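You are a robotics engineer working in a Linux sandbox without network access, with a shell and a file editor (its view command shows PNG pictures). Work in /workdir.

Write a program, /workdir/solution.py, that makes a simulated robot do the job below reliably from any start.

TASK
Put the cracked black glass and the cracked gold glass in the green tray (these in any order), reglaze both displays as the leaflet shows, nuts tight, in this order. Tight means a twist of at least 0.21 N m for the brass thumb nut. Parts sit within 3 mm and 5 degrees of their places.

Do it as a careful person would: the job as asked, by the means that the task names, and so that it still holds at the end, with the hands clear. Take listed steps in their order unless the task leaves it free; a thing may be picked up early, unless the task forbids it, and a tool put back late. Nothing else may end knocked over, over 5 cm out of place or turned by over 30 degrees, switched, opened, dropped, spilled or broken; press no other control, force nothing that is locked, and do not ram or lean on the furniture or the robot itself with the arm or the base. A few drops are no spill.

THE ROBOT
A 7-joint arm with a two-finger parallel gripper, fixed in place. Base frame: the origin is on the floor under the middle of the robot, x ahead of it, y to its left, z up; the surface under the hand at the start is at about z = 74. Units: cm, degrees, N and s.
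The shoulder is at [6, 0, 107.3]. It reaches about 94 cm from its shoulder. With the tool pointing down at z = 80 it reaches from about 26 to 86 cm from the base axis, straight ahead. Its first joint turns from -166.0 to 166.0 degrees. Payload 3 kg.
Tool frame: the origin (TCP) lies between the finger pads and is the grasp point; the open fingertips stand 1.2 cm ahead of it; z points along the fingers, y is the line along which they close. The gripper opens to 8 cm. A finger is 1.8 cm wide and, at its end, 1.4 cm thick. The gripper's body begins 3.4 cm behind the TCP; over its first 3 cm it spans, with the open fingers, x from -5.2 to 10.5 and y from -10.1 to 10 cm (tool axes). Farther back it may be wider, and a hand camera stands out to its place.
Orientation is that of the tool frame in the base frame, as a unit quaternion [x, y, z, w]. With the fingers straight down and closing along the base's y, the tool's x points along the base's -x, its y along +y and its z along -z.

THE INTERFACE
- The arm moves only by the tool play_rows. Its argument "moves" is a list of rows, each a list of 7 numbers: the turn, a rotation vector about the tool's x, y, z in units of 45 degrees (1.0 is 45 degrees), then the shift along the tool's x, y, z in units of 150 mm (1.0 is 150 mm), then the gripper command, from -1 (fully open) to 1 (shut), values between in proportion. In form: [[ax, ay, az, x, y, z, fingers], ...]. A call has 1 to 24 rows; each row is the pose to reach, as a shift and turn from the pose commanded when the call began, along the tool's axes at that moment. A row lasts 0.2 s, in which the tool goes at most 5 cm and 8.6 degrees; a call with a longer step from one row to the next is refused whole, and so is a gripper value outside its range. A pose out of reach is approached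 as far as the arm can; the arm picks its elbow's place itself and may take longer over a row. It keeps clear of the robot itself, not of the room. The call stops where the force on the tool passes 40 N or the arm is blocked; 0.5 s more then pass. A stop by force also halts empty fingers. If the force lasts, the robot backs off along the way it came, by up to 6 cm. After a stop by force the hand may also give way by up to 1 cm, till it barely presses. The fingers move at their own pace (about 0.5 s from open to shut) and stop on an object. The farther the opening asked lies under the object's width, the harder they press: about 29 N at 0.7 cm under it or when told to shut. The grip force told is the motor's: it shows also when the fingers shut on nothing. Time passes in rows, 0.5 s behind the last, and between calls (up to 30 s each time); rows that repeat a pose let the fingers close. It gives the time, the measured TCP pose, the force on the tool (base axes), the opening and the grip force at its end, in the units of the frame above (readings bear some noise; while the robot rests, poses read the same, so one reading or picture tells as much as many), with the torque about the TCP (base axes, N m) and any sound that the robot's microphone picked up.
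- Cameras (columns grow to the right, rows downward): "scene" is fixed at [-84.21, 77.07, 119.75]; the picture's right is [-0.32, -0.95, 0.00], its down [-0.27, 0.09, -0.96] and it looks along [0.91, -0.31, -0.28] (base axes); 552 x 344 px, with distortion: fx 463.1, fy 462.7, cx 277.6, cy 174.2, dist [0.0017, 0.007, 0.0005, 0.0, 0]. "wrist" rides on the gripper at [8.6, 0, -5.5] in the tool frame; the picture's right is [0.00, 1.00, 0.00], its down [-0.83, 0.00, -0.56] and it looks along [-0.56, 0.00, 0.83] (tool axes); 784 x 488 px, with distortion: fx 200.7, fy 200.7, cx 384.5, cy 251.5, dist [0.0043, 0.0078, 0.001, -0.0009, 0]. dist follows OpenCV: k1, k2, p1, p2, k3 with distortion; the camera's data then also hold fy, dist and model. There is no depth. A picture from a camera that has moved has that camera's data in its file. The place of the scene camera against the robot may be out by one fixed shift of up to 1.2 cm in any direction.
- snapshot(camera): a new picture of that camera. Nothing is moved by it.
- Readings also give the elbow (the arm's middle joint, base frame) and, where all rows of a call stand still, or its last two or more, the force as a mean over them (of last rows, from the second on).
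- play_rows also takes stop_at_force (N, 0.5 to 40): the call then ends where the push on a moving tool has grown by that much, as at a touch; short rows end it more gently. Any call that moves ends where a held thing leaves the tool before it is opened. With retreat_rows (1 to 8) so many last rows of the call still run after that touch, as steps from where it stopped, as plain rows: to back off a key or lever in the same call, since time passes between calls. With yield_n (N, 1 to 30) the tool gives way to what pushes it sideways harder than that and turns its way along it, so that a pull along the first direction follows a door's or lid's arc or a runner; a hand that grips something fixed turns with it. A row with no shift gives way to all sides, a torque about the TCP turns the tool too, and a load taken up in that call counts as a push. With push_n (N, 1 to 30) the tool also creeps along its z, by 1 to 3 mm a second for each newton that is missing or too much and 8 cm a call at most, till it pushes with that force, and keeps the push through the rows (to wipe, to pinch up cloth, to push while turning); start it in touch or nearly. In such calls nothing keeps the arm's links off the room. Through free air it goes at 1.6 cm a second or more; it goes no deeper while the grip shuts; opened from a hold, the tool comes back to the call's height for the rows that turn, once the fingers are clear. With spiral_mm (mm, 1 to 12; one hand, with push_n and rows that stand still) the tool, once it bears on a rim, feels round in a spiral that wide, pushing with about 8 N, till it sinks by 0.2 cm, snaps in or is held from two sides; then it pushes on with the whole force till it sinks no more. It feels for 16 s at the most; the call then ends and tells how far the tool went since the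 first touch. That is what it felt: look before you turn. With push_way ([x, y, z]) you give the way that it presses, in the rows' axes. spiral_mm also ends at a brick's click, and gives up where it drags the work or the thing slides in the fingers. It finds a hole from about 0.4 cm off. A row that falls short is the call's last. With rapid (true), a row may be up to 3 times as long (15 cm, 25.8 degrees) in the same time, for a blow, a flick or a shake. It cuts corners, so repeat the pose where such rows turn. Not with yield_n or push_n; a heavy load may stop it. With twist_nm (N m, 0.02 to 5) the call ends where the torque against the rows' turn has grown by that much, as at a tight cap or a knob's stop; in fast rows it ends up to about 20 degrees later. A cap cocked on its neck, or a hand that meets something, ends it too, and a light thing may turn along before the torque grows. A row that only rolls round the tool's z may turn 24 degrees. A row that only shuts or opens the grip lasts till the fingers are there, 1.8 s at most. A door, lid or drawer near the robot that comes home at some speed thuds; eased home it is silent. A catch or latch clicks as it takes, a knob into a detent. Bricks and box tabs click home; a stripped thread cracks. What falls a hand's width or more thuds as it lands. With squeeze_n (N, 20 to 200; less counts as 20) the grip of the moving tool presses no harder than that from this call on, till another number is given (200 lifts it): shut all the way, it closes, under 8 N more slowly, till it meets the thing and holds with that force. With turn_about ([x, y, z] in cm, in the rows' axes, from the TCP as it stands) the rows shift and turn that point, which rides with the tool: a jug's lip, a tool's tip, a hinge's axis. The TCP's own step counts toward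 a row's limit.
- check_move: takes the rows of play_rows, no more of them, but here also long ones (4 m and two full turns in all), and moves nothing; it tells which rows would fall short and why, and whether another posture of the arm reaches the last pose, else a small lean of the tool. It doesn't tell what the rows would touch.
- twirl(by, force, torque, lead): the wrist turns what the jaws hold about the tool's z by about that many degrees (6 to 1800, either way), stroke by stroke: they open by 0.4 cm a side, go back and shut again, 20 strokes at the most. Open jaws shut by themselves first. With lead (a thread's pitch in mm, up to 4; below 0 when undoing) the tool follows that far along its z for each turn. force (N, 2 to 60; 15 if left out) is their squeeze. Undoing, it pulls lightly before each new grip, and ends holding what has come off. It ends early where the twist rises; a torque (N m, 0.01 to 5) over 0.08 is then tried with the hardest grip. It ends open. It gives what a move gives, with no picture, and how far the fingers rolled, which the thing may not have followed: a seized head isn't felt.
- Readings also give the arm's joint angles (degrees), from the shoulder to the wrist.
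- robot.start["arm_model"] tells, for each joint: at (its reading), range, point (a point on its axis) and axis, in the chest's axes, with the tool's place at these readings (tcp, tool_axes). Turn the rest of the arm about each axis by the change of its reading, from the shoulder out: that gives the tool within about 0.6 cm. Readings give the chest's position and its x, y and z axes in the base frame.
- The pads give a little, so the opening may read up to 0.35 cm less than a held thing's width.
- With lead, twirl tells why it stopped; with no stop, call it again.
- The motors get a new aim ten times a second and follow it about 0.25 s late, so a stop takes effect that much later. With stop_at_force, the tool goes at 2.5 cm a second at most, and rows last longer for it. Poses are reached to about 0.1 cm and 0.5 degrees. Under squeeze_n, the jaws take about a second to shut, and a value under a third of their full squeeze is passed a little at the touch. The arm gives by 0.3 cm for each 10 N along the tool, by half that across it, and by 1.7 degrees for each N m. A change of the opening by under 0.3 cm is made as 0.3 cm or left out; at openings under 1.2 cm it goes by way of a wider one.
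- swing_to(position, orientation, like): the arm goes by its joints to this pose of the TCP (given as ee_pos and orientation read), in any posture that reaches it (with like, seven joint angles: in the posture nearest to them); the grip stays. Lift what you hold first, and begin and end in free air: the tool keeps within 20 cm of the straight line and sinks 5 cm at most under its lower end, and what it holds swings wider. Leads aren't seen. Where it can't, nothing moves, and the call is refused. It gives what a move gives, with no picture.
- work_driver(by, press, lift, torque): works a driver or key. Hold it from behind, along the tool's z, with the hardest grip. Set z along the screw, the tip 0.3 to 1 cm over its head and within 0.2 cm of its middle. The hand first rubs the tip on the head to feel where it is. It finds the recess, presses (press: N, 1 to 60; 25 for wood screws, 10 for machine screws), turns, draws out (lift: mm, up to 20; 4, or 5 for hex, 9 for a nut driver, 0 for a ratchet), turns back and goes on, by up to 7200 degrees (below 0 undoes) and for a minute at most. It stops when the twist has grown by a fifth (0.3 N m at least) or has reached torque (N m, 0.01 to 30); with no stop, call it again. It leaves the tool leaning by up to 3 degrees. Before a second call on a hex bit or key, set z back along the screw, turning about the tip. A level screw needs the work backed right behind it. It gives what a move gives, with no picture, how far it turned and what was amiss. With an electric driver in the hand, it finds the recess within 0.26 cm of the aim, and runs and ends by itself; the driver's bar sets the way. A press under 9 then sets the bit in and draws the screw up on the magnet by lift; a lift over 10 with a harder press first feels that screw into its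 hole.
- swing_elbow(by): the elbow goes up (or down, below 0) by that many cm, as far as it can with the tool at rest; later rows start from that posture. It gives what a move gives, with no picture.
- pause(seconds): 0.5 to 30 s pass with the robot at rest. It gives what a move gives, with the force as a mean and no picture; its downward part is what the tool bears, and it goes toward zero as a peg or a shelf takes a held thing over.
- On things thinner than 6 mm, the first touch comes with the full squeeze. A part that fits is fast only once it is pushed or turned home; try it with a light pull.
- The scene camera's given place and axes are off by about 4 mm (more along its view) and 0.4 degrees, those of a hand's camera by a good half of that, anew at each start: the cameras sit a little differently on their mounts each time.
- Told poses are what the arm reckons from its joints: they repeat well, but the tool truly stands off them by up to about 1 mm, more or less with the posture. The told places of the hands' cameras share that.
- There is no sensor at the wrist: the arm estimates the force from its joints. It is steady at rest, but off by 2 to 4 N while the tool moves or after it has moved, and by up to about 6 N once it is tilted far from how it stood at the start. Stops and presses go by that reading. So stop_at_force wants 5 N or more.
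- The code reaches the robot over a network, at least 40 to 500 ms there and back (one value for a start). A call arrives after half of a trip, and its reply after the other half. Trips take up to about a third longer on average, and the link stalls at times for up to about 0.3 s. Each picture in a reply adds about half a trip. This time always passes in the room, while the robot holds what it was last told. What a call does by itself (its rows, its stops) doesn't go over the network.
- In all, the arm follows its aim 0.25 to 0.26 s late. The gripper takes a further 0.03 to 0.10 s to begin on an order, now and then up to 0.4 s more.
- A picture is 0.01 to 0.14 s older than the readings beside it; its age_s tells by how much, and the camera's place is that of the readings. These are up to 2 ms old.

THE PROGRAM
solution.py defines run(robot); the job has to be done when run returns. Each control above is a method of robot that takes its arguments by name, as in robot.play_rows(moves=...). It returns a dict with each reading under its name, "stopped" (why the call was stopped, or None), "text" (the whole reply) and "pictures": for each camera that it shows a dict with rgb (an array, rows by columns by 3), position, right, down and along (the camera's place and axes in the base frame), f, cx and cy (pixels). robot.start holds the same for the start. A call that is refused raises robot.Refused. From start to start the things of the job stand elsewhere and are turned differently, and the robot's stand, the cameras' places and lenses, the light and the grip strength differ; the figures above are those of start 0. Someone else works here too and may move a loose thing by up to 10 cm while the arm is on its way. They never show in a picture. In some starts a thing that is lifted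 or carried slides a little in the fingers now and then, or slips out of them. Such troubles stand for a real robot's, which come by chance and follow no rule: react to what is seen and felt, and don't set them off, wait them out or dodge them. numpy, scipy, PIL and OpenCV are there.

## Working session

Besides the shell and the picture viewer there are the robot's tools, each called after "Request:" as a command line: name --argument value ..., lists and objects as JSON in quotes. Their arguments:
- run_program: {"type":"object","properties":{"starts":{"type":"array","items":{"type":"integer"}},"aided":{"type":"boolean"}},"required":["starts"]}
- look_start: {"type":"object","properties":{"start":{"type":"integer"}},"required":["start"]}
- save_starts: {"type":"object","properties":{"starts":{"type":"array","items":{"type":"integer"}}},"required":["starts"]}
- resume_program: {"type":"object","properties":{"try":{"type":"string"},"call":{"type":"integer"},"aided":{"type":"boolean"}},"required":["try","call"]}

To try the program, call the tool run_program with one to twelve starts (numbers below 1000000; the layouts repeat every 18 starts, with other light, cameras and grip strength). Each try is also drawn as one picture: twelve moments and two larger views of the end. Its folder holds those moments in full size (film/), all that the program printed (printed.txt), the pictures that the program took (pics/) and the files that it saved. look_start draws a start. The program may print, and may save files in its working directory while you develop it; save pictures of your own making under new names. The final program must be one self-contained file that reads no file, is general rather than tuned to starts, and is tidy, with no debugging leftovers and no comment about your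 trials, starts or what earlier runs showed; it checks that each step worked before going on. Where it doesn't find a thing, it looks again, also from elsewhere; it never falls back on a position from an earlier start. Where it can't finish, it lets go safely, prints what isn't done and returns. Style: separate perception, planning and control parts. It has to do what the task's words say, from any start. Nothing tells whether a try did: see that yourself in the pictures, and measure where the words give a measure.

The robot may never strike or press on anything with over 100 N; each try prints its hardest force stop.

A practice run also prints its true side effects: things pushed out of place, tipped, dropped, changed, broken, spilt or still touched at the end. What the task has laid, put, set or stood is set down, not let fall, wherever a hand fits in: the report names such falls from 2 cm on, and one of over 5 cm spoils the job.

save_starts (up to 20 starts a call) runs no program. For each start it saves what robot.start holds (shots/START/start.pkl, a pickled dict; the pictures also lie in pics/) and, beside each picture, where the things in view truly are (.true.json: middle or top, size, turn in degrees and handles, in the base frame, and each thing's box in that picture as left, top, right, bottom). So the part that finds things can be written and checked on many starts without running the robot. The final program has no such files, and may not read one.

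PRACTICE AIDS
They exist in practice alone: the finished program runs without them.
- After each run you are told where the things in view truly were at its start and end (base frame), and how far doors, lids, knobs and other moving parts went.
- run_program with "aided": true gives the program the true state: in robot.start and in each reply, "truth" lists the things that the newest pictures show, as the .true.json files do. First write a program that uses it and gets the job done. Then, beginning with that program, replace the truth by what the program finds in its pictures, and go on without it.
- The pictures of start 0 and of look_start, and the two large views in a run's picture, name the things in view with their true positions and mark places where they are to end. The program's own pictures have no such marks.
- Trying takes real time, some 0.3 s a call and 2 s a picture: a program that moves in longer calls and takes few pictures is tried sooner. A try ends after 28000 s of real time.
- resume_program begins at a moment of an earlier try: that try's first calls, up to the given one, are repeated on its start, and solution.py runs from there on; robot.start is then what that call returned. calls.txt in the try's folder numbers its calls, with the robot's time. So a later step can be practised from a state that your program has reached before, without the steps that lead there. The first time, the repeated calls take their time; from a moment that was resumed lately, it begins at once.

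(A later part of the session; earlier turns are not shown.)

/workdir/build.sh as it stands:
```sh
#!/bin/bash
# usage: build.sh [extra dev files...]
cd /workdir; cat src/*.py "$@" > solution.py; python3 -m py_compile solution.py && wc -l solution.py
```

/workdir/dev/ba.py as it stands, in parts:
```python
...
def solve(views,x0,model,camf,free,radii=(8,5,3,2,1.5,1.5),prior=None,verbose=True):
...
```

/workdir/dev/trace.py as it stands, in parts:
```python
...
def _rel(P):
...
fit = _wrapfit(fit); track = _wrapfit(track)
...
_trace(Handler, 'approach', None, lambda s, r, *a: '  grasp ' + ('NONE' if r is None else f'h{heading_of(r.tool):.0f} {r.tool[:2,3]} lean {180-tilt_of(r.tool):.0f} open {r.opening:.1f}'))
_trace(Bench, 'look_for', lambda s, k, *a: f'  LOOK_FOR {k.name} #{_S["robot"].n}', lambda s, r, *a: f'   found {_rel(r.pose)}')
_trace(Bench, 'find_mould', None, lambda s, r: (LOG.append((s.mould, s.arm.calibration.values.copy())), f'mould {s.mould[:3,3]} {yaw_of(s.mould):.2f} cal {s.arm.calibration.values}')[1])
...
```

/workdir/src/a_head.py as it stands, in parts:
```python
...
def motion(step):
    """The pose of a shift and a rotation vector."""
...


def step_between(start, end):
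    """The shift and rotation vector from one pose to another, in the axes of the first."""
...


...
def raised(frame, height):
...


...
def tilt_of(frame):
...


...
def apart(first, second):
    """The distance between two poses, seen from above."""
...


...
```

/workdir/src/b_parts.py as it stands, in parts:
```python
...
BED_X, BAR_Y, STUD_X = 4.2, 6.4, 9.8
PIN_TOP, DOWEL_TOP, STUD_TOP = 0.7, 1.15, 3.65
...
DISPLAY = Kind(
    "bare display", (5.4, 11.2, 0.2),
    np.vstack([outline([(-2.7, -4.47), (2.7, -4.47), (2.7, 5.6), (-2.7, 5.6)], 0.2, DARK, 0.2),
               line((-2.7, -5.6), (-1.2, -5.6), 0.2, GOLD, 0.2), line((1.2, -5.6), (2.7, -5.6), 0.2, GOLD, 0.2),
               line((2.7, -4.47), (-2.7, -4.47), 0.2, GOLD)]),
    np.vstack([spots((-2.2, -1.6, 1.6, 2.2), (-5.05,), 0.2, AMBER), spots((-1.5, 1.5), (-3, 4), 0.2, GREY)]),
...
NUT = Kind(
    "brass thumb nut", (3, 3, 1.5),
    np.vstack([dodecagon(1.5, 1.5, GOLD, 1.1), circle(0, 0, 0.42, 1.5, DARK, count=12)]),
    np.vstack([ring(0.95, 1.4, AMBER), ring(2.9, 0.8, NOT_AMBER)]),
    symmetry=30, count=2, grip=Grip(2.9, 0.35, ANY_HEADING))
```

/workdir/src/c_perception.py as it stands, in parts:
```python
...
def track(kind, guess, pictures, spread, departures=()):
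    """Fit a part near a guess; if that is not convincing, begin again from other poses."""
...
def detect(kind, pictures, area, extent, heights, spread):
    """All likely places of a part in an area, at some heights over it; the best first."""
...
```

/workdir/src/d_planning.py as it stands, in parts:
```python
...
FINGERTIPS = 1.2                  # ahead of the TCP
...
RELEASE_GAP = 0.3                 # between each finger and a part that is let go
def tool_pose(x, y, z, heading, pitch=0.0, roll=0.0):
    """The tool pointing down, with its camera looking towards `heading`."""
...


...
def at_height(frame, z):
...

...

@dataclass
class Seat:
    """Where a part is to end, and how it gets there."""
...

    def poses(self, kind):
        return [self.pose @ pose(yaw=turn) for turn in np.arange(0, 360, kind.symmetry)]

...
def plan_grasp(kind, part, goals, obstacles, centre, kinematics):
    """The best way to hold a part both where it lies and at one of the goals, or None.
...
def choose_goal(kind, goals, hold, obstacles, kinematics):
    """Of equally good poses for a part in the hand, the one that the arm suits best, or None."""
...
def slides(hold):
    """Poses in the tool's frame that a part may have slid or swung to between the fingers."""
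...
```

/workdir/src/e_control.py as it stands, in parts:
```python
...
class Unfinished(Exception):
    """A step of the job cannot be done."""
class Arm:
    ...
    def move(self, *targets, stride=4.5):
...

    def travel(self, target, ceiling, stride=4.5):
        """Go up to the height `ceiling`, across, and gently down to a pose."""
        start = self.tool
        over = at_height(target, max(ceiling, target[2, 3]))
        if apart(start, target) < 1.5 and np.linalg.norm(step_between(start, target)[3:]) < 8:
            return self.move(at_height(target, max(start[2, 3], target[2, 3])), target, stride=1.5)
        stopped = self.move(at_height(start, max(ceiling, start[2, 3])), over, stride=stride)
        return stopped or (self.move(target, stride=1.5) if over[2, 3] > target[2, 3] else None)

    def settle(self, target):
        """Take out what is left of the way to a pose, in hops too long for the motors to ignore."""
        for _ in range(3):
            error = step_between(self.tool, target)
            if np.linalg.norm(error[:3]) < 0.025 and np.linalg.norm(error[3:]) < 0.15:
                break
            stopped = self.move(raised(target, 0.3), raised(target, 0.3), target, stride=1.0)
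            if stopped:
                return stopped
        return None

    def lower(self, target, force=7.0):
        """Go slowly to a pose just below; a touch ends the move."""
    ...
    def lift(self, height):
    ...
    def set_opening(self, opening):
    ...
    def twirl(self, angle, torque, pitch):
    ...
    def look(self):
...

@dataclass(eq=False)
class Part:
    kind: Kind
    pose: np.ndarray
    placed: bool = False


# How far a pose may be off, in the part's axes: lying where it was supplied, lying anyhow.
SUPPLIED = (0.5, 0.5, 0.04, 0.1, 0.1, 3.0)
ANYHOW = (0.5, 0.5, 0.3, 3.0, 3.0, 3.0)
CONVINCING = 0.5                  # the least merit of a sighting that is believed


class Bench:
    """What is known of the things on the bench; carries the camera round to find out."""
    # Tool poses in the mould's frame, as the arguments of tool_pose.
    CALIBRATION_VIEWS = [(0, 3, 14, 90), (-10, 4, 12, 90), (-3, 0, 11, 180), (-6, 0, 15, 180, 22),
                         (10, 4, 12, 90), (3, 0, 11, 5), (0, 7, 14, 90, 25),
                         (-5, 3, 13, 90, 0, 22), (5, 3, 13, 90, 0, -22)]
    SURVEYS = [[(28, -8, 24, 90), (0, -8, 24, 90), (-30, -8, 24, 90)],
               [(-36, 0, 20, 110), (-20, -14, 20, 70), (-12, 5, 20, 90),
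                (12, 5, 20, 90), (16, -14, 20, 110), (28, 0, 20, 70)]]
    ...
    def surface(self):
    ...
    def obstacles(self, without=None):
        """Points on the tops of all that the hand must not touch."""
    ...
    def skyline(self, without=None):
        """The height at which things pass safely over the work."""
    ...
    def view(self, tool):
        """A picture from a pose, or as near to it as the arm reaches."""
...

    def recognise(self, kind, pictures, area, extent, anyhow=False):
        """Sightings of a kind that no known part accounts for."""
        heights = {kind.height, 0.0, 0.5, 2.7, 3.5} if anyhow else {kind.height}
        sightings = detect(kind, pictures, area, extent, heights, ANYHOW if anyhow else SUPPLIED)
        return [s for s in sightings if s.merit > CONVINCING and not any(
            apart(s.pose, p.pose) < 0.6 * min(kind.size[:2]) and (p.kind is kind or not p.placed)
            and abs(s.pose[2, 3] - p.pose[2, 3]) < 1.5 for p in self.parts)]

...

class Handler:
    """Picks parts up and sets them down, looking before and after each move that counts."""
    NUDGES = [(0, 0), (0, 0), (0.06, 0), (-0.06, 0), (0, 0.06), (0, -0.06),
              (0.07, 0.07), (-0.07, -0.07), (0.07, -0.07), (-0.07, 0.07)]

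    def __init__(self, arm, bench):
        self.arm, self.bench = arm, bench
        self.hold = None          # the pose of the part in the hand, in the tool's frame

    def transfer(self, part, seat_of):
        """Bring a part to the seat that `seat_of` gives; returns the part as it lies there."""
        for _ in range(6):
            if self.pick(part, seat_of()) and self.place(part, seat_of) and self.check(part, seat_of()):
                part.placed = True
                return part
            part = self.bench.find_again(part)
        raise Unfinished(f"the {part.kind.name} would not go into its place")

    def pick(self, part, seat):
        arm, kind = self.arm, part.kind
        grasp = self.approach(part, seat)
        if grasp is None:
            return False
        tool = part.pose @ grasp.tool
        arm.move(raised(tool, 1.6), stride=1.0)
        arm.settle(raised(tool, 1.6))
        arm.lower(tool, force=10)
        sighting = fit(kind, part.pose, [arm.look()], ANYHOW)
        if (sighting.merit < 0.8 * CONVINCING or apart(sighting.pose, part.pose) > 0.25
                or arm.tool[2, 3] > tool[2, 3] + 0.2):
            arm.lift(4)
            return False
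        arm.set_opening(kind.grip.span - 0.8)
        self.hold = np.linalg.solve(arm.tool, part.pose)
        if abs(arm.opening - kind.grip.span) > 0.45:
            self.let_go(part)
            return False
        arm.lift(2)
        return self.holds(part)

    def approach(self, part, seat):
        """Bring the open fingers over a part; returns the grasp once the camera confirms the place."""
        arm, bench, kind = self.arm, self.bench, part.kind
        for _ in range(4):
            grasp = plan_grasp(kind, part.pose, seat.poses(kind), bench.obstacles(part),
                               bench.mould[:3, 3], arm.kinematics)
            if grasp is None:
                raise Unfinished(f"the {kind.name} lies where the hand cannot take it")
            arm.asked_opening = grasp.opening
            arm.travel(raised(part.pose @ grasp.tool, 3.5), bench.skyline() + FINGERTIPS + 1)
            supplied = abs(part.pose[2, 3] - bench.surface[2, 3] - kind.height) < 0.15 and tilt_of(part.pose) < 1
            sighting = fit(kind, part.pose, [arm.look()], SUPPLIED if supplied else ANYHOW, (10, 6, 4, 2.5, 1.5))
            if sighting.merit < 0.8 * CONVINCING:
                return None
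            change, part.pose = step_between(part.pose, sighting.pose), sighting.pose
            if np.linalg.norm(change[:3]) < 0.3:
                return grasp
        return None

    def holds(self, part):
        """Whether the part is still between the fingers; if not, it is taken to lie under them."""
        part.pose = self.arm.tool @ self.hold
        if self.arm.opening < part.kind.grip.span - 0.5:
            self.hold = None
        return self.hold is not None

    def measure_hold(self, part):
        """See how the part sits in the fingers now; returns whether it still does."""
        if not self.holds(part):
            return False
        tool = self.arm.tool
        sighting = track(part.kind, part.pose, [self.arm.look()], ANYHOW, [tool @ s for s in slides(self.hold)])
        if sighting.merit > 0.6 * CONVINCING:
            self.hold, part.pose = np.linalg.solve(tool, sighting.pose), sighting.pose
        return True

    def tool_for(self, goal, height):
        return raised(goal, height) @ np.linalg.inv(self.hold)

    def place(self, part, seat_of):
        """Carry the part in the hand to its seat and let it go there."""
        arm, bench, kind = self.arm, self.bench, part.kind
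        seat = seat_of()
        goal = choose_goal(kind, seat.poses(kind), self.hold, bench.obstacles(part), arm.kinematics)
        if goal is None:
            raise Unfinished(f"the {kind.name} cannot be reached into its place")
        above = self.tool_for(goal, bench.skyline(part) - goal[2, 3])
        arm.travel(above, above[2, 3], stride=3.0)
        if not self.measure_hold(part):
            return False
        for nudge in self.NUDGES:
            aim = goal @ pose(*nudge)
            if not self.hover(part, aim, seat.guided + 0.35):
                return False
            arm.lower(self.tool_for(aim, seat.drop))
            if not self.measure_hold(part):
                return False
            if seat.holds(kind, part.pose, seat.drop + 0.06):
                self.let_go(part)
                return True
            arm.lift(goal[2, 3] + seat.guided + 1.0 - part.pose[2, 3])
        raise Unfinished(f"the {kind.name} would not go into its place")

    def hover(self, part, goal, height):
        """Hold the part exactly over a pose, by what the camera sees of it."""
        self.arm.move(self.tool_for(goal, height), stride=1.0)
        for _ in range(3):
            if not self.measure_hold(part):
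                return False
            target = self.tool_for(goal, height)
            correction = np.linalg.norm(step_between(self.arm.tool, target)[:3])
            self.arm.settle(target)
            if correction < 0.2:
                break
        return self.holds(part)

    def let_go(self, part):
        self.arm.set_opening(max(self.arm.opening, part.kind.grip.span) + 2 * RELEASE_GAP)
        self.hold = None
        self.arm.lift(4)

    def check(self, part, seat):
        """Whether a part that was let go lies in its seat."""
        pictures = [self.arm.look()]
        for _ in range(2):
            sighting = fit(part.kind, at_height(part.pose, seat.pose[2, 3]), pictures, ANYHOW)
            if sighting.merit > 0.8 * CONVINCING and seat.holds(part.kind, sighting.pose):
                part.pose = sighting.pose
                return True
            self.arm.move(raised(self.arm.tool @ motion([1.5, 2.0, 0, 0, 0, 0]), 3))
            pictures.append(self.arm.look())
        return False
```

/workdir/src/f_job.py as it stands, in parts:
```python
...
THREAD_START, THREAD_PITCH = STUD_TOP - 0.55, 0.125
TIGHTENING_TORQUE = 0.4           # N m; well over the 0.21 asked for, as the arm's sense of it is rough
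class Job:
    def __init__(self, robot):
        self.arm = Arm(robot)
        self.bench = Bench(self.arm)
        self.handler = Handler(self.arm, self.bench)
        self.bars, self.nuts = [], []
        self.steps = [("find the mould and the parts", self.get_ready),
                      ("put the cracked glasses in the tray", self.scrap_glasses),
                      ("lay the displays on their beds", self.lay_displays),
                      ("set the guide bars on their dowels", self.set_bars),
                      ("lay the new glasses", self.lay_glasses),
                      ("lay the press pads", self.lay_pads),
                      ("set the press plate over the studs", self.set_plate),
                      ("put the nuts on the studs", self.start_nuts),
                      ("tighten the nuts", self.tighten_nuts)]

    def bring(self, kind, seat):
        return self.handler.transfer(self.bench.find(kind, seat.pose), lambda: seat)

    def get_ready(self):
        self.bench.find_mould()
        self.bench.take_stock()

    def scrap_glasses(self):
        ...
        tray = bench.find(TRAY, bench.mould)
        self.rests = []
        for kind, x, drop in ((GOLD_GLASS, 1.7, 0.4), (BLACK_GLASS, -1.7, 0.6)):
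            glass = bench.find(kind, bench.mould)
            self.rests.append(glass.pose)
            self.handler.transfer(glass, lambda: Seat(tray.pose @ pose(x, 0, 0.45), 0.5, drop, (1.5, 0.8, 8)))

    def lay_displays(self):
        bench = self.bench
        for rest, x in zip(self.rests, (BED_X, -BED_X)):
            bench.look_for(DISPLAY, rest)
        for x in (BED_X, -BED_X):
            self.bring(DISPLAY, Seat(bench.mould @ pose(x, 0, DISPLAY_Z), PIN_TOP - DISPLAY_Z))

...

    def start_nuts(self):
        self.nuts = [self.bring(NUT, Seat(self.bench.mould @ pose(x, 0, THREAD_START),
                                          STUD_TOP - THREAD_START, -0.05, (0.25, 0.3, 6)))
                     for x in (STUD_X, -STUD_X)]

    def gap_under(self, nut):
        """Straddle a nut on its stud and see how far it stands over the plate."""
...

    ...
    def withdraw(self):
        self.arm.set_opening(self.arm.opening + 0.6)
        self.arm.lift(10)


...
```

View /tmp/a.png

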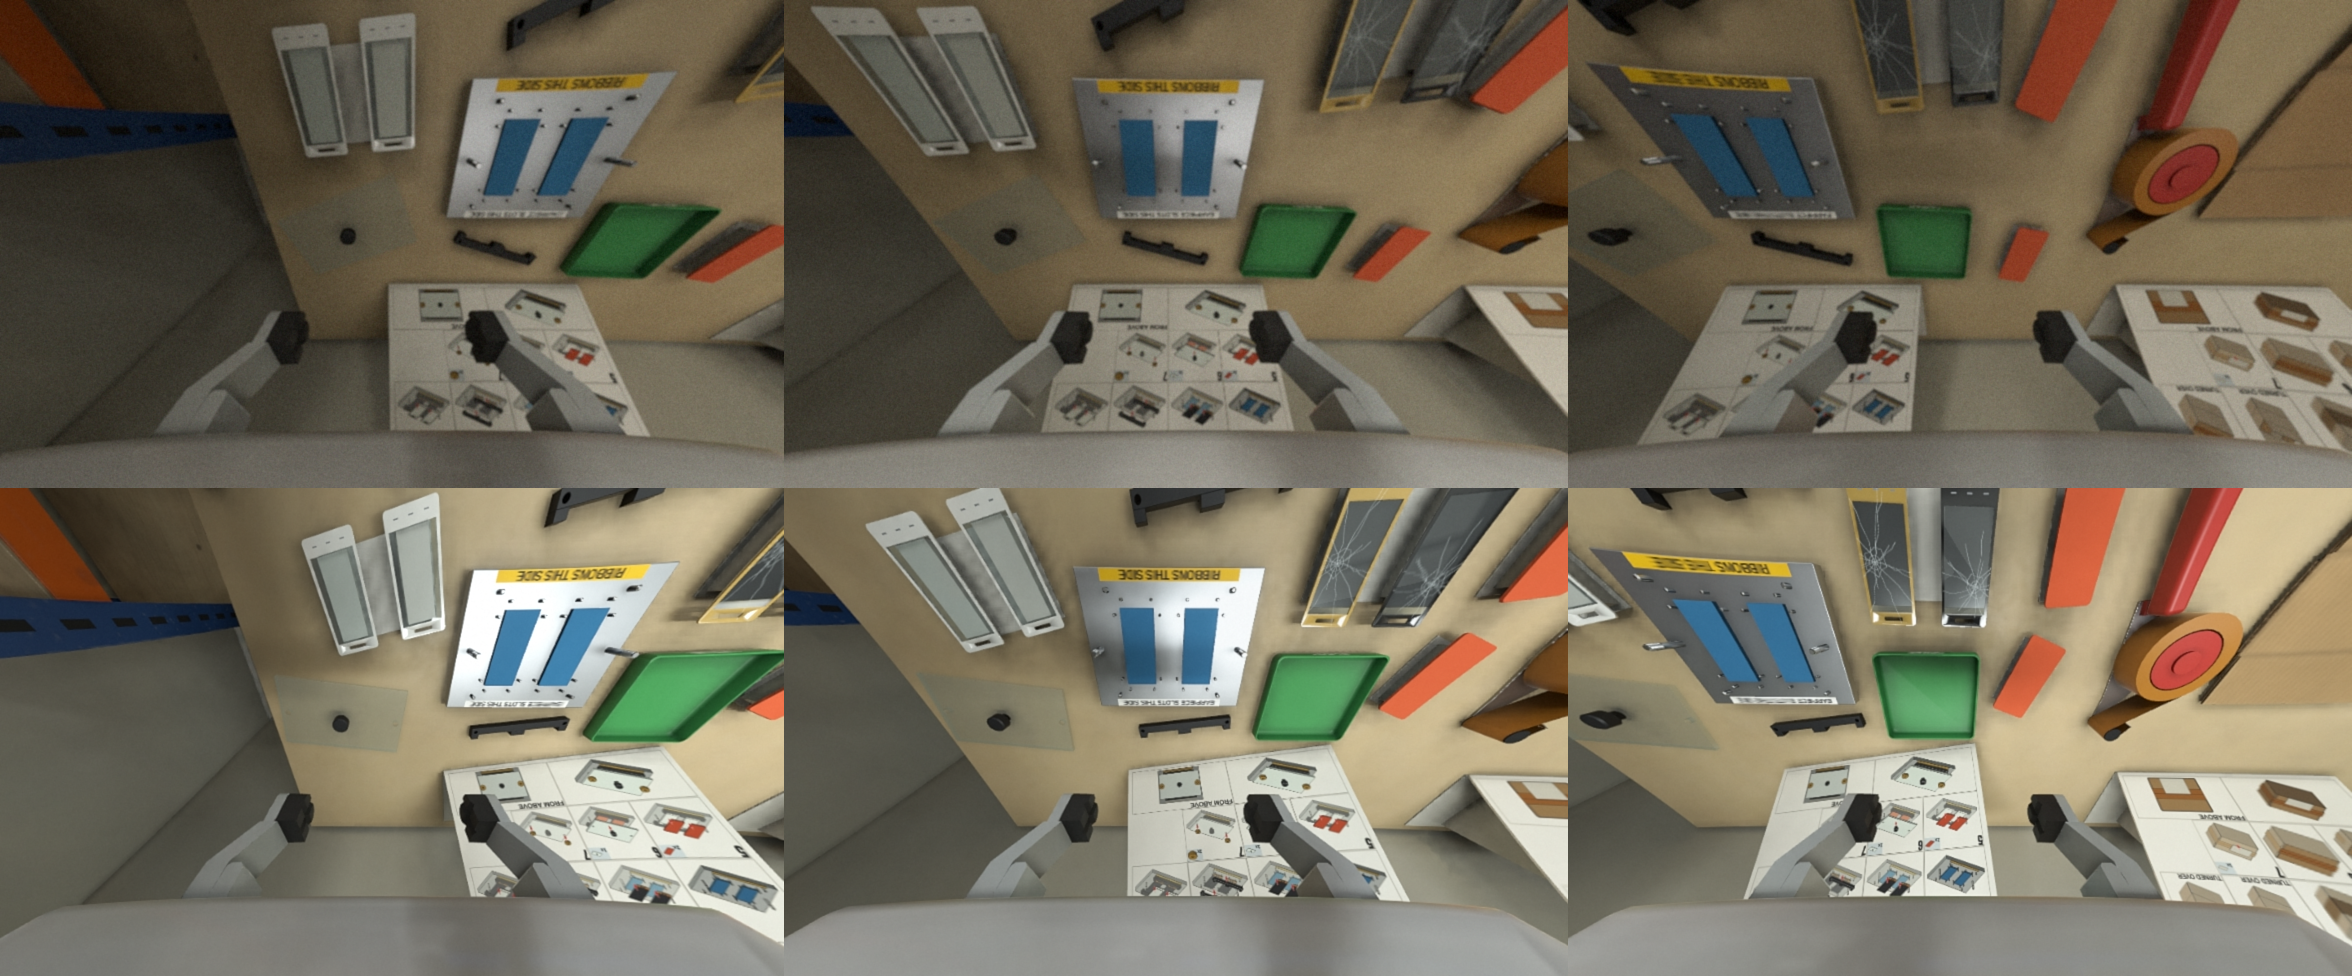

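```bash
cd /workdir && python3 - <<'EOF'
def sub(f,a,b,n=1):
    s=open(f).read(); assert s.count(a)>=1,(f,a); open(f,'w').write(s.replace(a,b) if n==0 else s.replace(a,b,n))
def between(f,a,b,new):
    s=open(f).read(); i=s.index(a); j=s.index(b,i) if b else len(s); open(f,'w').write(s[:i]+new+s[j:])
D='src/d_planning.py';E='src/e_control.py';F='src/f_job.py'
between(D,'@dataclass\nclass Seat:','    def poses(self, kind):','''@dataclass(eq=False)
class Part:
    kind: Kind
    pose: np.ndarray
    placed: bool = False


@dataclass
class Seat:
    """Where a part is to end, and how it gets there."""
    place: np.ndarray             # in the frame of the host, if there is one
    guided: float                 # the height over the seat from which guides surround it
    drop: float = 0.03            # the height over the seat at which it is let go
    slack: tuple = (0.25, 0.16, 1.5)      # how far it may end off: sideways, in height, in tilt
    host: Part = None             # a loose thing that bears the seat

    @property
    def pose(self):
        return self.host.pose @ self.place if self.host else self.place

''')
sub(E,'''@dataclass(eq=False)
class Part:
    kind: Kind
    pose: np.ndarray
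    placed: bool = False


''','')
between(E,'    def travel(self','    def settle(self','''    def travel(self, target, ceiling, stride=4.5):
        """Go up to the height `ceiling`, across, and gently down to a pose."""
        start = self.tool
        over = at_height(target, max(ceiling, target[2, 3]))
        if apart(start, target) < 1.5 and np.linalg.norm(step_between(start, target)[3:]) < 8:
            return self.move(at_height(target, max(start[2, 3], target[2, 3])), target, stride=1.5)
        stopped = self.move(at_height(start, max(ceiling, start[2, 3])), over, stride=stride)
        return stopped or (self.move(target, stride=1.5) if over[2, 3] > target[2, 3] else None)

''')
between(E,'    def recognise(self','class Handler:','''    def recognise(self, kind, pictures, area, extent, without=None, anyhow=False):
        """Sightings of a kind that no known part accounts for."""
        def accounts_for(part, sighting):
            return (part is not without and (part.kind is kind or not part.placed)
                    and apart(sighting.pose, part.pose) < 0.6 * min(kind.size[:2])
                    and abs(sighting.pose[2, 3] - part.pose[2, 3]) < 1.5)

        heights = {kind.height, 0.0, 0.5, 2.7, 3.5} if anyhow else {kind.height}
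        sightings = detect(kind, pictures, area, extent, heights, ANYHOW if anyhow else SUPPLIED)
        return [s for s in sightings if s.merit > CONVINCING and not any(accounts_for(p, s) for p in self.parts)]

    def look_for(self, kind, near=None, without=None):
        """The pose of a part of a kind; looks round the pose `near` first, then all over the bench."""
        searches = [([self.mould @ tool_pose(*view) for view in views], self.surface, (54, 33))
                    for views in self.SURVEYS]
        if near is not None:
            x, y, _ = np.linalg.solve(self.mould, near)[:3, 3]
            views = [self.mould @ tool_pose(np.clip(x, -45, 28) + side, np.clip(y - 2, -22, 10), 15, 90)
                     for side in (-4, 4)]
            searches.insert(0, (views, self.surface @ pose(x, y), (15, 15)))
        for views, area, extent in searches:
            pictures = [self.view(tool) for tool in views]
            sightings = [s for anyhow in (False, True)
                         for s in self.recognise(kind, pictures, area, extent, without, anyhow)]
            if sightings:
                best = max(sightings, key=lambda s: s.merit - 0.02 * min(apart(s.pose, area), 10))
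                return next(s.pose for s in sightings
                            if apart(s.pose, best.pose) < 1 and s.merit > best.merit - 0.08)
        raise Unfinished(f"the {kind.name} was not found")

    def add(self, kind, near=None):
        self.parts.append(Part(kind, self.look_for(kind, near)))
        return self.parts[-1]

    def find(self, kind, near):
        """The waiting part of a kind that lies nearest to a pose."""
        waiting = [p for p in self.parts if p.kind is kind and not p.placed]
        return min(waiting, key=lambda p: apart(p.pose, near)) if waiting else self.add(kind)

    def find_again(self, part):
        part.pose = self.look_for(part.kind, part.pose, part)

    def refresh(self, part):
        """Look at a part that is in view; returns how far off it was, or None if it is not there."""
        spread = SUPPLIED if self.lies_as_supplied(part) else ANYHOW
        sighting = fit(part.kind, part.pose, [self.arm.look()], spread, (10, 6, 4, 2.5, 1.5))
        if sighting.merit < 0.8 * CONVINCING:
            return None
        change, part.pose = step_between(part.pose, sighting.pose), sighting.pose
        return np.linalg.norm(change[:3])

    def lies_as_supplied(self, part):
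        return abs(part.pose[2, 3] - self.surface[2, 3] - part.kind.height) < 0.15 and tilt_of(part.pose) < 1


''')
between(E,'class Handler:',None,'''class Handler:
    """Picks parts up and sets them down, looking before and after each move that counts."""
    NUDGES = [(0, 0), (0, 0), (0.06, 0), (-0.06, 0), (0, 0.06), (0, -0.06),
              (0.07, 0.07), (-0.07, -0.07), (0.07, -0.07), (-0.07, 0.07)]

    def __init__(self, arm, bench):
        self.arm, self.bench = arm, bench
        self.hold = None          # the pose of the part in the hand, in the tool's frame
        self.taken = None         # that part, and its pose and the tool's as it was taken

    def transfer(self, part, seat, fasten=None):
        """Bring a part to its seat; `fasten` is done there before it is let go."""
        for _ in range(7):
            if self.pick(part, seat) and self.place(part, seat):
                if fasten:
                    fasten()
                self.let_go(part)
                if self.check(part, seat):
                    part.placed = True
                    return part
            self.put_back()
            self.bench.find_again(part)
        raise Unfinished(f"the {part.kind.name} would not go into its place")

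    def pick(self, part, seat):
        arm, kind = self.arm, part.kind
        grasp = self.approach(part, seat)
        if grasp is None:
            return False
        tool = part.pose @ grasp.tool
        arm.move(raised(tool, 1.6), stride=1.0)
        arm.settle(raised(tool, 1.6))
        arm.lower(tool, force=10)
        sighting = fit(kind, part.pose, [arm.look()], ANYHOW)
        short = arm.tool[2, 3] - tool[2, 3] + min(kind.grip.tips, 0)
        if sighting.merit < 0.8 * CONVINCING or apart(sighting.pose, part.pose) > 0.25 or short > 0.15:
            arm.lift(4)
            return False
        arm.set_opening(kind.grip.span - 0.8)
        if abs(arm.opening - kind.grip.span) > 0.45:
            self.let_go(part)
            return False
        self.hold, self.taken = np.linalg.solve(arm.tool, part.pose), (part, part.pose, arm.tool)
        arm.lift(2)
        return self.holds(part)

    def approach(self, part, seat):
        """Bring the open fingers over a part; returns the grasp once the camera confirms the place."""
        arm, bench, kind = self.arm, self.bench, part.kind
        for _ in range(4):
            grasp = plan_grasp(kind, part.pose, seat.poses(kind), bench.obstacles(part),
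                               bench.mould[:3, 3], arm.kinematics)
            if grasp is None:
                raise Unfinished(f"the {kind.name} lies where the hand cannot take it")
            arm.asked_opening = grasp.opening
            arm.travel(raised(part.pose @ grasp.tool, 3.5), bench.skyline() + FINGERTIPS + 1)
            change = bench.refresh(part)
            if change is None or change < 0.3:
                return None if change is None else grasp
        return None

    def holds(self, part):
        """Whether the part is still between the fingers; if not, it is taken to lie under them."""
        if self.hold is not None:
            part.pose = self.arm.tool @ self.hold
        if self.arm.opening < part.kind.grip.span - 0.5:
            self.hold = None
        return self.hold is not None

    def measure_hold(self, part):
        """See how the part sits in the fingers now; returns whether it still does."""
        if not self.holds(part):
            return False
        tool = self.arm.tool
        sighting = track(part.kind, part.pose, [self.arm.look()], ANYHOW, [tool @ s for s in slides(self.hold)])
        if sighting.merit > 0.6 * CONVINCING:
            self.hold, part.pose = np.linalg.solve(tool, sighting.pose), sighting.pose
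        return True

    def tool_for(self, goal, height):
        return raised(goal, height) @ np.linalg.inv(self.hold)

    def carry(self, part, seat):
        """Bring the part in the hand over its seat; returns the pose it is to take there, or None."""
        arm, bench, kind = self.arm, self.bench, part.kind
        for _ in range(4):
            goal = choose_goal(kind, seat.poses(kind), self.hold, bench.obstacles(part), arm.kinematics)
            if goal is None:
                return None
            above = self.tool_for(goal, bench.skyline(part) - goal[2, 3])
            arm.travel(above, above[2, 3], stride=3.0)
            if not self.measure_hold(part):
                return None
            change = bench.refresh(seat.host) if seat.host else 0.0
            if change is None:
                bench.find_again(seat.host)
            elif change < 0.5:
                return choose_goal(kind, [goal], self.hold, bench.obstacles(part), arm.kinematics)
        return None

    def place(self, part, seat):
        """Bring the part in the hand into its seat; returns whether it is there."""
        arm = self.arm
        goal = self.carry(part, seat)
        if goal is None:
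            return False
        for nudge in self.NUDGES:
            aim = goal @ pose(*nudge)
            if not self.hover(part, aim, seat.guided + 0.35):
                return False
            arm.lower(self.tool_for(aim, seat.drop))
            if not self.measure_hold(part):
                return False
            if seat.holds(part.kind, part.pose, seat.drop + 0.06):
                return True
            arm.lift(goal[2, 3] + seat.guided + 1.0 - part.pose[2, 3])
        return False

    def hover(self, part, goal, height):
        """Hold the part exactly over a pose, by what the camera sees of it."""
        self.arm.move(self.tool_for(goal, height), stride=1.0)
        for _ in range(3):
            if not self.measure_hold(part):
                return False
            target = self.tool_for(goal, height)
            correction = np.linalg.norm(step_between(self.arm.tool, target)[:3])
            self.arm.settle(target)
            if correction < 0.2:
                break
        return self.holds(part)

    def let_go(self, part):
        self.arm.set_opening(max(self.arm.opening, part.kind.grip.span + 2 * RELEASE_GAP))
        self.hold = None
        self.arm.lift(4)

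    def put_back(self):
        """Set what is in the hand down where it was taken from."""
        if self.hold is None or not self.holds(self.taken[0]):
            return
        part, origin, tool = self.taken
        shift = origin[:3, 3] - (tool @ self.hold)[:3, 3]
        tool = pose(*shift[:2]) @ tool
        self.arm.travel(raised(tool, 2.5), self.bench.skyline(part) + FINGERTIPS + 2, stride=3.0)
        self.arm.lower(tool)
        self.holds(part)
        self.let_go(part)

    def check(self, part, seat):
        """Whether a part that was let go lies in its seat."""
        pictures = [self.arm.look()]
        for _ in range(2):
            sighting = fit(part.kind, at_height(part.pose, seat.pose[2, 3]), pictures, ANYHOW)
            if sighting.merit > 0.8 * CONVINCING and seat.holds(part.kind, sighting.pose):
                part.pose = sighting.pose
                return True
            self.arm.move(raised(self.arm.tool @ motion([1.5, 2.0, 0, 0, 0, 0]), 3))
            pictures.append(self.arm.look())
        return False
''')
sub(F,"self.bars, self.nuts = [], []","self.rests, self.bars, self.nuts = [], [], []")
between(F,'    def bring(self','    def get_ready','''    def bring(self, kind, seat, fasten=None):
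        return self.handler.transfer(self.bench.find(kind, seat.pose), seat, fasten)

''')
sub(F,"        self.rests = []\n","")
sub(F,"self.handler.transfer(glass, lambda: Seat(tray.pose @ pose(x, 0, 0.45), 0.5, drop, (1.5, 0.8, 8)))","self.handler.transfer(glass, Seat(pose(x, 0, 0.45), 0.5, drop, (1.5, 0.8, 8), tray))")
sub(F,'''        for rest, x in zip(self.rests, (BED_X, -BED_X)):
            bench.look_for(DISPLAY, rest)
''','''        for rest in self.rests:
            bench.add(DISPLAY, rest)
''')
between(F,'    def start_nuts','    def gap_under','''    def start_nuts(self):
        for x in (STUD_X, -STUD_X):
            seat = Seat(self.bench.mould @ pose(x, 0, THREAD_START), STUD_TOP - THREAD_START, -0.05, (0.25, 0.3, 6))
            self.nuts.append(self.bring(NUT, seat, lambda: self.arm.twirl(600, TIGHTENING_TORQUE, THREAD_PITCH)))

''')
sub(F,'''        self.arm.set_opening(self.arm.opening + 0.6)
        self.arm.lift(10)''','''        self.handler.put_back()
        self.arm.lift(10)''')
T='dev/trace.py'
sub(T,"f'   found {_rel(r.pose)}')","f'   found {_rel(r)}')\n_trace(Handler, 'put_back', lambda s: f'  put_back holding={s.hold is not None}')")
EOF
./build.sh dev/trace.py
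```

```text
1308 solution.py
```

Request:
run_program --starts '[3,0,1]' --aided true

```text
start 3: the program ran to its end; ended at 265 s after 136 calls; force stops 0; side effects: gp cracked1 was dropped, not set down; cracked gold glass was let fall 6 cm into its place; picture: runs/016_start3/film.png
truly, at the start (base frame, cm): cracked black glass middle [38.9, 36.4, 76.8], turned -86.0 degrees; scrap top [66.1, 29.1, 74.4], turned -93.0 degrees; cracked gold glass middle [39.6, 27.2, 76.8], turned -86.0 degrees; bare display middle [37.3, 36.2, 76.6], turned -86.0 degrees; new white glass middle [44.0, -15.2, 76.6], turned -85.0 degrees; orange press pad middle [40.3, 46.1, 76.7], turned -108.0 degrees; black guide bar middle [67.6, 5.7, 74.7], turned -108.0 degrees; bare display middle [38.0, 27.1, 76.6], turned -86.0 degrees; new white glass middle [44.7, -24.4, 76.6], turned -85.0 degrees; orange press pad middle [68.0, 47.1, 76.7], turned -101.0 degrees; black guide bar middle [36.2, 6.2, 74.7], turned 108.0 degrees; clear press plate middle [63.8, -22.3, 75.7], turned 112.0 degrees; brass thumb nut middle [33.0, -27.8, 74.7], turned 129.0 degrees; brass thumb nut middle [32.5, -17.7, 74.7], turned 82.0 degrees; display rest middle [37.6, 31.7, 75.2], turned -86.0 degrees; press pad rest middle [40.3, 46.1, 75.2], turned -108.0 degrees
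truly, at the end (base frame, cm): cracked black glass middle [37.1, 36.2, 76.8], turned -97.0 degrees; scrap top [66.1, 29.1, 74.4], turned -93.0 degrees; cracked gold glass middle [48.1, 28.7, 74.1], turned -140.0 degrees; bare display middle [35.6, 36.4, 76.6], turned -97.0 degrees; new white glass middle [44.0, -15.2, 76.6], turned -85.0 degrees; orange press pad middle [40.3, 46.1, 76.7], turned -108.0 degrees; black guide bar middle [67.6, 5.7, 74.7], turned -108.0 degrees; bare display middle [41.4, 26.4, 75.9], turned -87.0 degrees; new white glass middle [44.7, -24.4, 76.6], turned -85.0 degrees; orange press pad middle [68.0, 47.1, 76.7], turned -101.0 degrees; black guide bar middle [36.2, 6.2, 74.7], turned 108.0 degrees; clear press plate middle [63.8, -22.3, 75.7], turned 112.0 degrees; brass thumb nut middle [33.0, -27.8, 74.7], turned 129.0 degrees; brass thumb nut middle [32.5, -17.7, 74.7], turned 82.0 degrees; display rest middle [34.9, 31.9, 75.2], turned -97.0 degrees; bonding mould middle [51.5, 6.1, 76.8], turned -90.0 degrees
Stopped: the cracked gold glass would not go into its place. Not done: put the cracked glasses in the tray; lay the displays on their beds; set the guide bars on their dowels; lay the new glasses; lay the press pads; set the press plate over the studs; put the nuts on the studs; tighten the nuts.

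start 0: the program ran to its end; ended at 170 s after 83 calls; force stops 0; side effects: cracked gold glass was let fall 4 cm into its place; picture: runs/016_start0/film.png
truly, at the start (base frame, cm): cracked black glass middle [14.1, 47.9, 76.8], turned -59.0 degrees; scrap top [30.2, 59.8, 74.4], turned 132.0 degrees; cracked gold glass middle [18.8, 40.0, 76.8], turned -59.0 degrees; bare display middle [12.8, 47.1, 76.6], turned -59.0 degrees; new white glass middle [45.7, 15.6, 76.6], turned -53.0 degrees; orange press pad middle [6.9, 56.6, 76.7], turned -20.0 degrees; black guide bar middle [54.4, 40.1, 74.7], turned -30.0 degrees; bare display middle [17.5, 39.2, 76.6], turned -59.0 degrees; new white glass middle [51.3, 8.3, 76.6], turned -53.0 degrees; orange press pad middle [18.6, 67.9, 76.7], turned -56.0 degrees; black guide bar middle [28.2, 21.6, 74.7], turned -55.0 degrees; clear press plate middle [69.1, 22.5, 75.7], turned -36.0 degrees; brass thumb nut middle [65.1, 8.4, 74.7], turned 166.0 degrees; brass thumb nut middle [57.5, -3.8, 74.7], turned 20.0 degrees; display rest middle [15.1, 43.1, 75.2], turned -59.0 degrees; press pad rest middle [6.9, 56.6, 75.2], turned -20.0 degrees
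truly, at the end (base frame, cm): cracked black glass middle [14.1, 47.9, 76.8], turned -59.0 degrees; scrap top [30.2, 59.8, 74.4], turned 132.0 degrees; cracked gold glass middle [29.1, 61.0, 74.5], turned -48.0 degrees; bare display middle [12.8, 47.1, 76.6], turned -59.0 degrees; new white glass middle [45.7, 15.6, 76.6], turned -53.0 degrees; orange press pad middle [6.9, 56.6, 76.7], turned -20.0 degrees; black guide bar middle [54.4, 40.1, 74.7], turned -30.0 degrees; bare display middle [17.5, 39.2, 76.6], turned -59.0 degrees; new white glass middle [51.3, 8.3, 76.6], turned -53.0 degrees; orange press pad middle [18.6, 67.9, 76.7], turned -56.0 degrees; black guide bar middle [28.2, 21.6, 74.7], turned -55.0 degrees; clear press plate middle [69.1, 22.5, 75.7], turned -36.0 degrees; brass thumb nut middle [65.1, 8.4, 74.7], turned 166.0 degrees; brass thumb nut middle [57.5, -3.8, 74.7], turned 20.0 degrees; new glass rest middle [48.5, 12.0, 75.2], turned -53.0 degrees; bonding mould middle [39.2, 33.7, 76.8], turned -45.0 degrees
Stopped: the cracked gold glass was not found. Not done: put the cracked glasses in the tray; lay the displays on their beds; set the guide bars on their dowels; lay the new glasses; lay the press pads; set the press plate over the studs; put the nuts on the studs; tighten the nuts.

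start 1: the program ran to its end; ended at 2012 s after 989 calls; force stops 1, the hardest at 40 N; side effects: none; picture: runs/016_start1/film.png
truly, at the start (base frame, cm): cracked black glass middle [9.9, 62.6, 76.8], turned -45.0 degrees; scrap top [28.7, 66.5, 74.4], turned -133.0 degrees; cracked gold glass middle [16.4, 56.1, 76.8], turned -45.0 degrees; bare display middle [8.8, 61.4, 76.6], turned -45.0 degrees; new white glass middle [47.6, 29.9, 76.6], turned -46.0 degrees; orange press pad middle [0.6, 68.1, 76.7], turned -51.0 degrees; black guide bar middle [52.4, 57.9, 74.7], turned 118.0 degrees; bare display middle [15.3, 55.0, 76.6], turned -45.0 degrees; new white glass middle [54.0, 23.2, 76.6], turned -46.0 degrees; orange press pad middle [19.1, 83.7, 76.7], turned -35.0 degrees; black guide bar middle [25.6, 36.8, 74.7], turned 133.0 degrees; clear press plate middle [67.1, 36.1, 75.7], turned -25.0 degrees; brass thumb nut middle [51.0, 9.9, 74.7], turned 57.0 degrees; brass thumb nut middle [57.2, 12.9, 74.7], turned 116.0 degrees; display rest middle [12.1, 58.2, 75.2], turned -45.0 degrees; green tray middle [28.7, 66.5, 75.2], turned -133.0 degrees
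truly, at the end (base frame, cm): cracked black glass middle [27.7, 65.2, 74.7], turned 47.0 degrees; scrap top [28.7, 66.5, 74.4], turned -133.0 degrees; cracked gold glass middle [30.0, 67.7, 74.5], turned 47.0 degrees; new white glass middle [42.1, 44.5, 76.9], turned -46.0 degrees; orange press pad middle [36.2, 50.7, 77.2], turned -45.0 degrees; black guide bar middle [43.7, 52.1, 76.7], turned -45.0 degrees; new white glass middle [36.2, 50.6, 76.9], turned -46.0 degrees; orange press pad middle [42.0, 44.7, 77.2], turned 135.0 degrees; black guide bar middle [34.5, 43.1, 76.7], turned 135.0 degrees; clear press plate middle [39.0, 47.7, 79.2], turned 135.0 degrees; brass thumb nut middle [32.2, 54.6, 79.0], turned 101.0 degrees; brass thumb nut middle [46.0, 40.6, 79.0], turned 3.0 degrees; bonding mould middle [39.1, 47.6, 76.8], turned -45.0 degrees; new glass rest middle [50.8, 26.6, 75.2], turned -46.0 degrees; green tray middle [28.7, 66.5, 75.2], turned -133.0 degrees; leaflet middle [63.1, 72.5, 87.3], turned -46.0 degrees
Stopped: the nuts do not come tight. Not done: tighten the nuts.
```

```bash
cd /workdir; cut -c1-190 runs/016_start3/trace.txt; echo; cut -c1-190 runs/016_start0/trace.txt
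```

```text
start
mould [51.52  6.1  76.05] -90.07 cal [-0.   -0.1  -0.01 -0.11 -0.02 -0.05  0.84  0.19  0.31  0.  ]
stock tray glass glass pad pad glass bar bar nut nut plate glass leaflets (-0.50 26.00 -2.00 y0.0 t0.0,0.0) (-85.00 25.50 -2.00 y0.0 t0.0,0.0)
cracked gold glass at (-21.10 -11.91 0.70 y4.6 t0.0,-0.0) t=52.4 #28
  #32 refresh      (-21.09 -11.95 0.72 y4.4 t0.1,-0.0) m0.83 moved 0.04/0.2 err[-0.    0.01]
  grasp h-90 [-0.  0.] lean 0 open 7.2
  #38 pick         (-21.09 -11.94 0.73 y4.4 t0.5,0.4) m0.75 moved 0.01/0.6 err[0.   0.01]
  #41 STOP travel<carry<place: stopped in row 11: the held thing left the tool; the commanded pose is now the measured one F=[1.5, 0.1, 0.3] w=5.0
  put_back holding=False
  LOOK_FOR cracked gold glass #41
   found (-22.73 -3.25 -1.83 y128.5 t1.0,1.3)
  #48 refresh      (-22.74 -3.24 -1.86 y128.5 t1.1,1.4) m0.77 moved 0.04/0.1 err[0.01 0.05]
  grasp h90 [0. 2.] lean 0 open 7.2
  #53 STOP lower<pick<transfer: stopped in row 5: the force on the tool changed by as much as was asked; the commanded pose now lies on the ro F=[1.7, 0.2, 4.9] w=7.18
  #54 pick         (-22.61 -3.39 -2.01 y129.9 t0.0,0.2) m0.70 moved 0.25/2.1 err[0.06 0.01]
  put_back holding=False
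  LOOK_FOR cracked gold glass #55
   found (-22.62 -3.40 -1.98 y130.0 t0.1,0.8)
  #63 refresh      (-22.61 -3.39 -2.03 y129.9 t-0.1,0.3) m0.64 moved 0.05/0.5 err[0.06 0.02]
  grasp h90 [0. 2.] lean 0 open 7.2
  #68 STOP lower<pick<transfer: stopped in row 3: the force on the tool changed by as much as was asked; the commanded pose now lies on the ro F=[1.8, -1.8, 5.5] w=7.18
  #69 pick         (-22.61 -3.36 -2.01 y129.9 t-0.0,0.3) m0.63 moved 0.04/0.1 err[0.09 0.02]
  put_back holding=False
  LOOK_FOR cracked gold glass #70
   found (-22.61 -3.40 -2.03 y129.9 t-0.4,0.1)
  #78 refresh      (-22.63 -3.39 -2.01 y130.0 t0.1,0.4) m0.65 moved 0.03/0.6 err[0.06 0.04]
  grasp h90 [0. 2.] lean 0 open 7.2
  #83 STOP lower<pick<transfer: stopped in row 3: the force on the tool changed by as much as was asked; the commanded pose now lies on the ro F=[1.2, -1.1, 7.6] w=7.2
  #84 pick         (-22.60 -3.39 -2.01 y130.0 t-0.1,0.5) m0.62 moved 0.03/0.2 err[0.06 0.01]
  put_back holding=False
  LOOK_FOR cracked gold glass #85
   found (-22.62 -3.43 -1.93 y129.9 t0.1,1.0)
  #93 refresh      (-22.61 -3.39 -2.00 y129.8 t-0.0,0.5) m0.65 moved 0.08/0.6 err[0.06 0.02]
  grasp h90 [0. 2.] lean 0 open 7.2
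  #98 STOP lower<pick<transfer: stopped in row 3: the force on the tool changed by as much as was asked; the commanded pose now lies on the ro F=[3.0, 0.8, 5.3] w=7.16
  #99 pick         (-22.61 -3.36 -2.02 y129.8 t-0.0,0.5) m0.61 moved 0.04/0.0 err[0.09 0.02]
  put_back holding=False
  LOOK_FOR cracked gold glass #100
   found (-22.61 -3.41 -2.00 y129.9 t-0.2,0.8)
  #108 refresh      (-22.62 -3.38 -2.02 y129.9 t-0.1,0.2) m0.64 moved 0.04/0.6 err[0.07 0.03]
  grasp h90 [0. 2.] lean 0 open 7.2
  #113 STOP lower<pick<transfer: stopped in row 4: the force on the tool changed by as much as was asked; the commanded pose now lies on the ro F=[2.4, 0.5, 5.8] w=7.16
  #114 pick         (-22.59 -3.40 -2.01 y129.8 t-0.1,0.4) m0.67 moved 0.03/0.2 err[0.05 0.  ]
  put_back holding=False
  LOOK_FOR cracked gold glass #115
   found (-22.60 -3.42 -1.96 y130.1 t0.2,0.5)
  #123 refresh      (-22.60 -3.38 -2.00 y129.9 t-0.0,0.5) m0.63 moved 0.05/0.3 err[0.07 0.01]
  grasp h90 [0. 2.] lean 0 open 7.2
  #128 STOP lower<pick<transfer: stopped in row 3: the force on the tool changed by as much as was asked; the commanded pose now lies on the ro F=[1.2, -1.0, 5.4] w=7.18
  #129 pick         (-22.61 -3.37 -2.04 y129.9 t-0.1,0.2) m0.61 moved 0.05/0.3 err[0.07 0.02]
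  put_back holding=False
  LOOK_FOR cracked gold glass #130
   found (-22.61 -3.42 -1.90 y130.1 t0.6,1.3)
  put_back holding=False
real 198s cpu 16s pictures 43

start
mould [39.17 33.67 76.01] -45.04 cal [-0.05 -0.24  0.53 -0.06  0.15 -0.04 -0.02  0.36 -0.19  0.  ]
stock tray glass glass pad pad glass bar bar nut nut plate glass leaflets (-1.00 25.50 -2.00 y1.5 t0.0,0.0) (-85.00 26.00 -2.00 y-1.5 t0.0,0.0)
cracked gold glass at (-18.86 -9.90 0.76 y165.9 t-0.0,0.0) t=55.9 #28
  #32 refresh      (-18.88 -9.95 0.68 y165.7 t-0.0,0.0) m0.67 moved 0.10/0.2 err[-0.01  0.  ]
  grasp h90 [-0. -0.] lean 0 open 7.2
  #38 pick         (-18.87 -9.96 0.70 y165.8 t-0.4,0.1) m0.71 moved 0.02/0.4 err[-0.01 -0.01]
  #41 STOP travel<carry<place: stopped in row 8: the held thing left the tool; the commanded pose is now the measured one F=[0.3, 2.4, 1.2] w=4.99
  put_back holding=False
  LOOK_FOR cracked gold glass #41
   found (-18.72 -2.66 -0.25 y145.7 t14.8,6.3)
  #48 refresh      (-18.72 -2.71 -0.22 y146.2 t15.5,5.7) m1.00 moved 0.06/1.0 err[-0.07  0.  ]
  grasp h-90 [-0.  0.] lean 0 open 7.2
  #54 pick         (-18.70 -2.72 -0.22 y146.2 t15.6,5.7) m0.89 moved 0.02/0.1 err[-0.07 -0.01]
  #58 measure_hold (-26.50 12.20 4.87 y176.8 t-0.3,-0.4) m0.73 moved 0.04/0.3 err[-0.02  0.04]
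  #59 refresh      (-24.85 12.03 -1.93 y177.0 t0.0,-0.1) m0.61 moved 0.13/0.0 err[-0.07 -0.04]
  #60 STOP hover<place<transfer: stopped in row 5: the held thing left the tool; the commanded pose is now the measured one F=[0.8, 3.0, 2.1] w=4.99
  put_back holding=False
  LOOK_FOR cracked gold glass #60
  put_back holding=False
real 128s cpu 18s pictures 34
```

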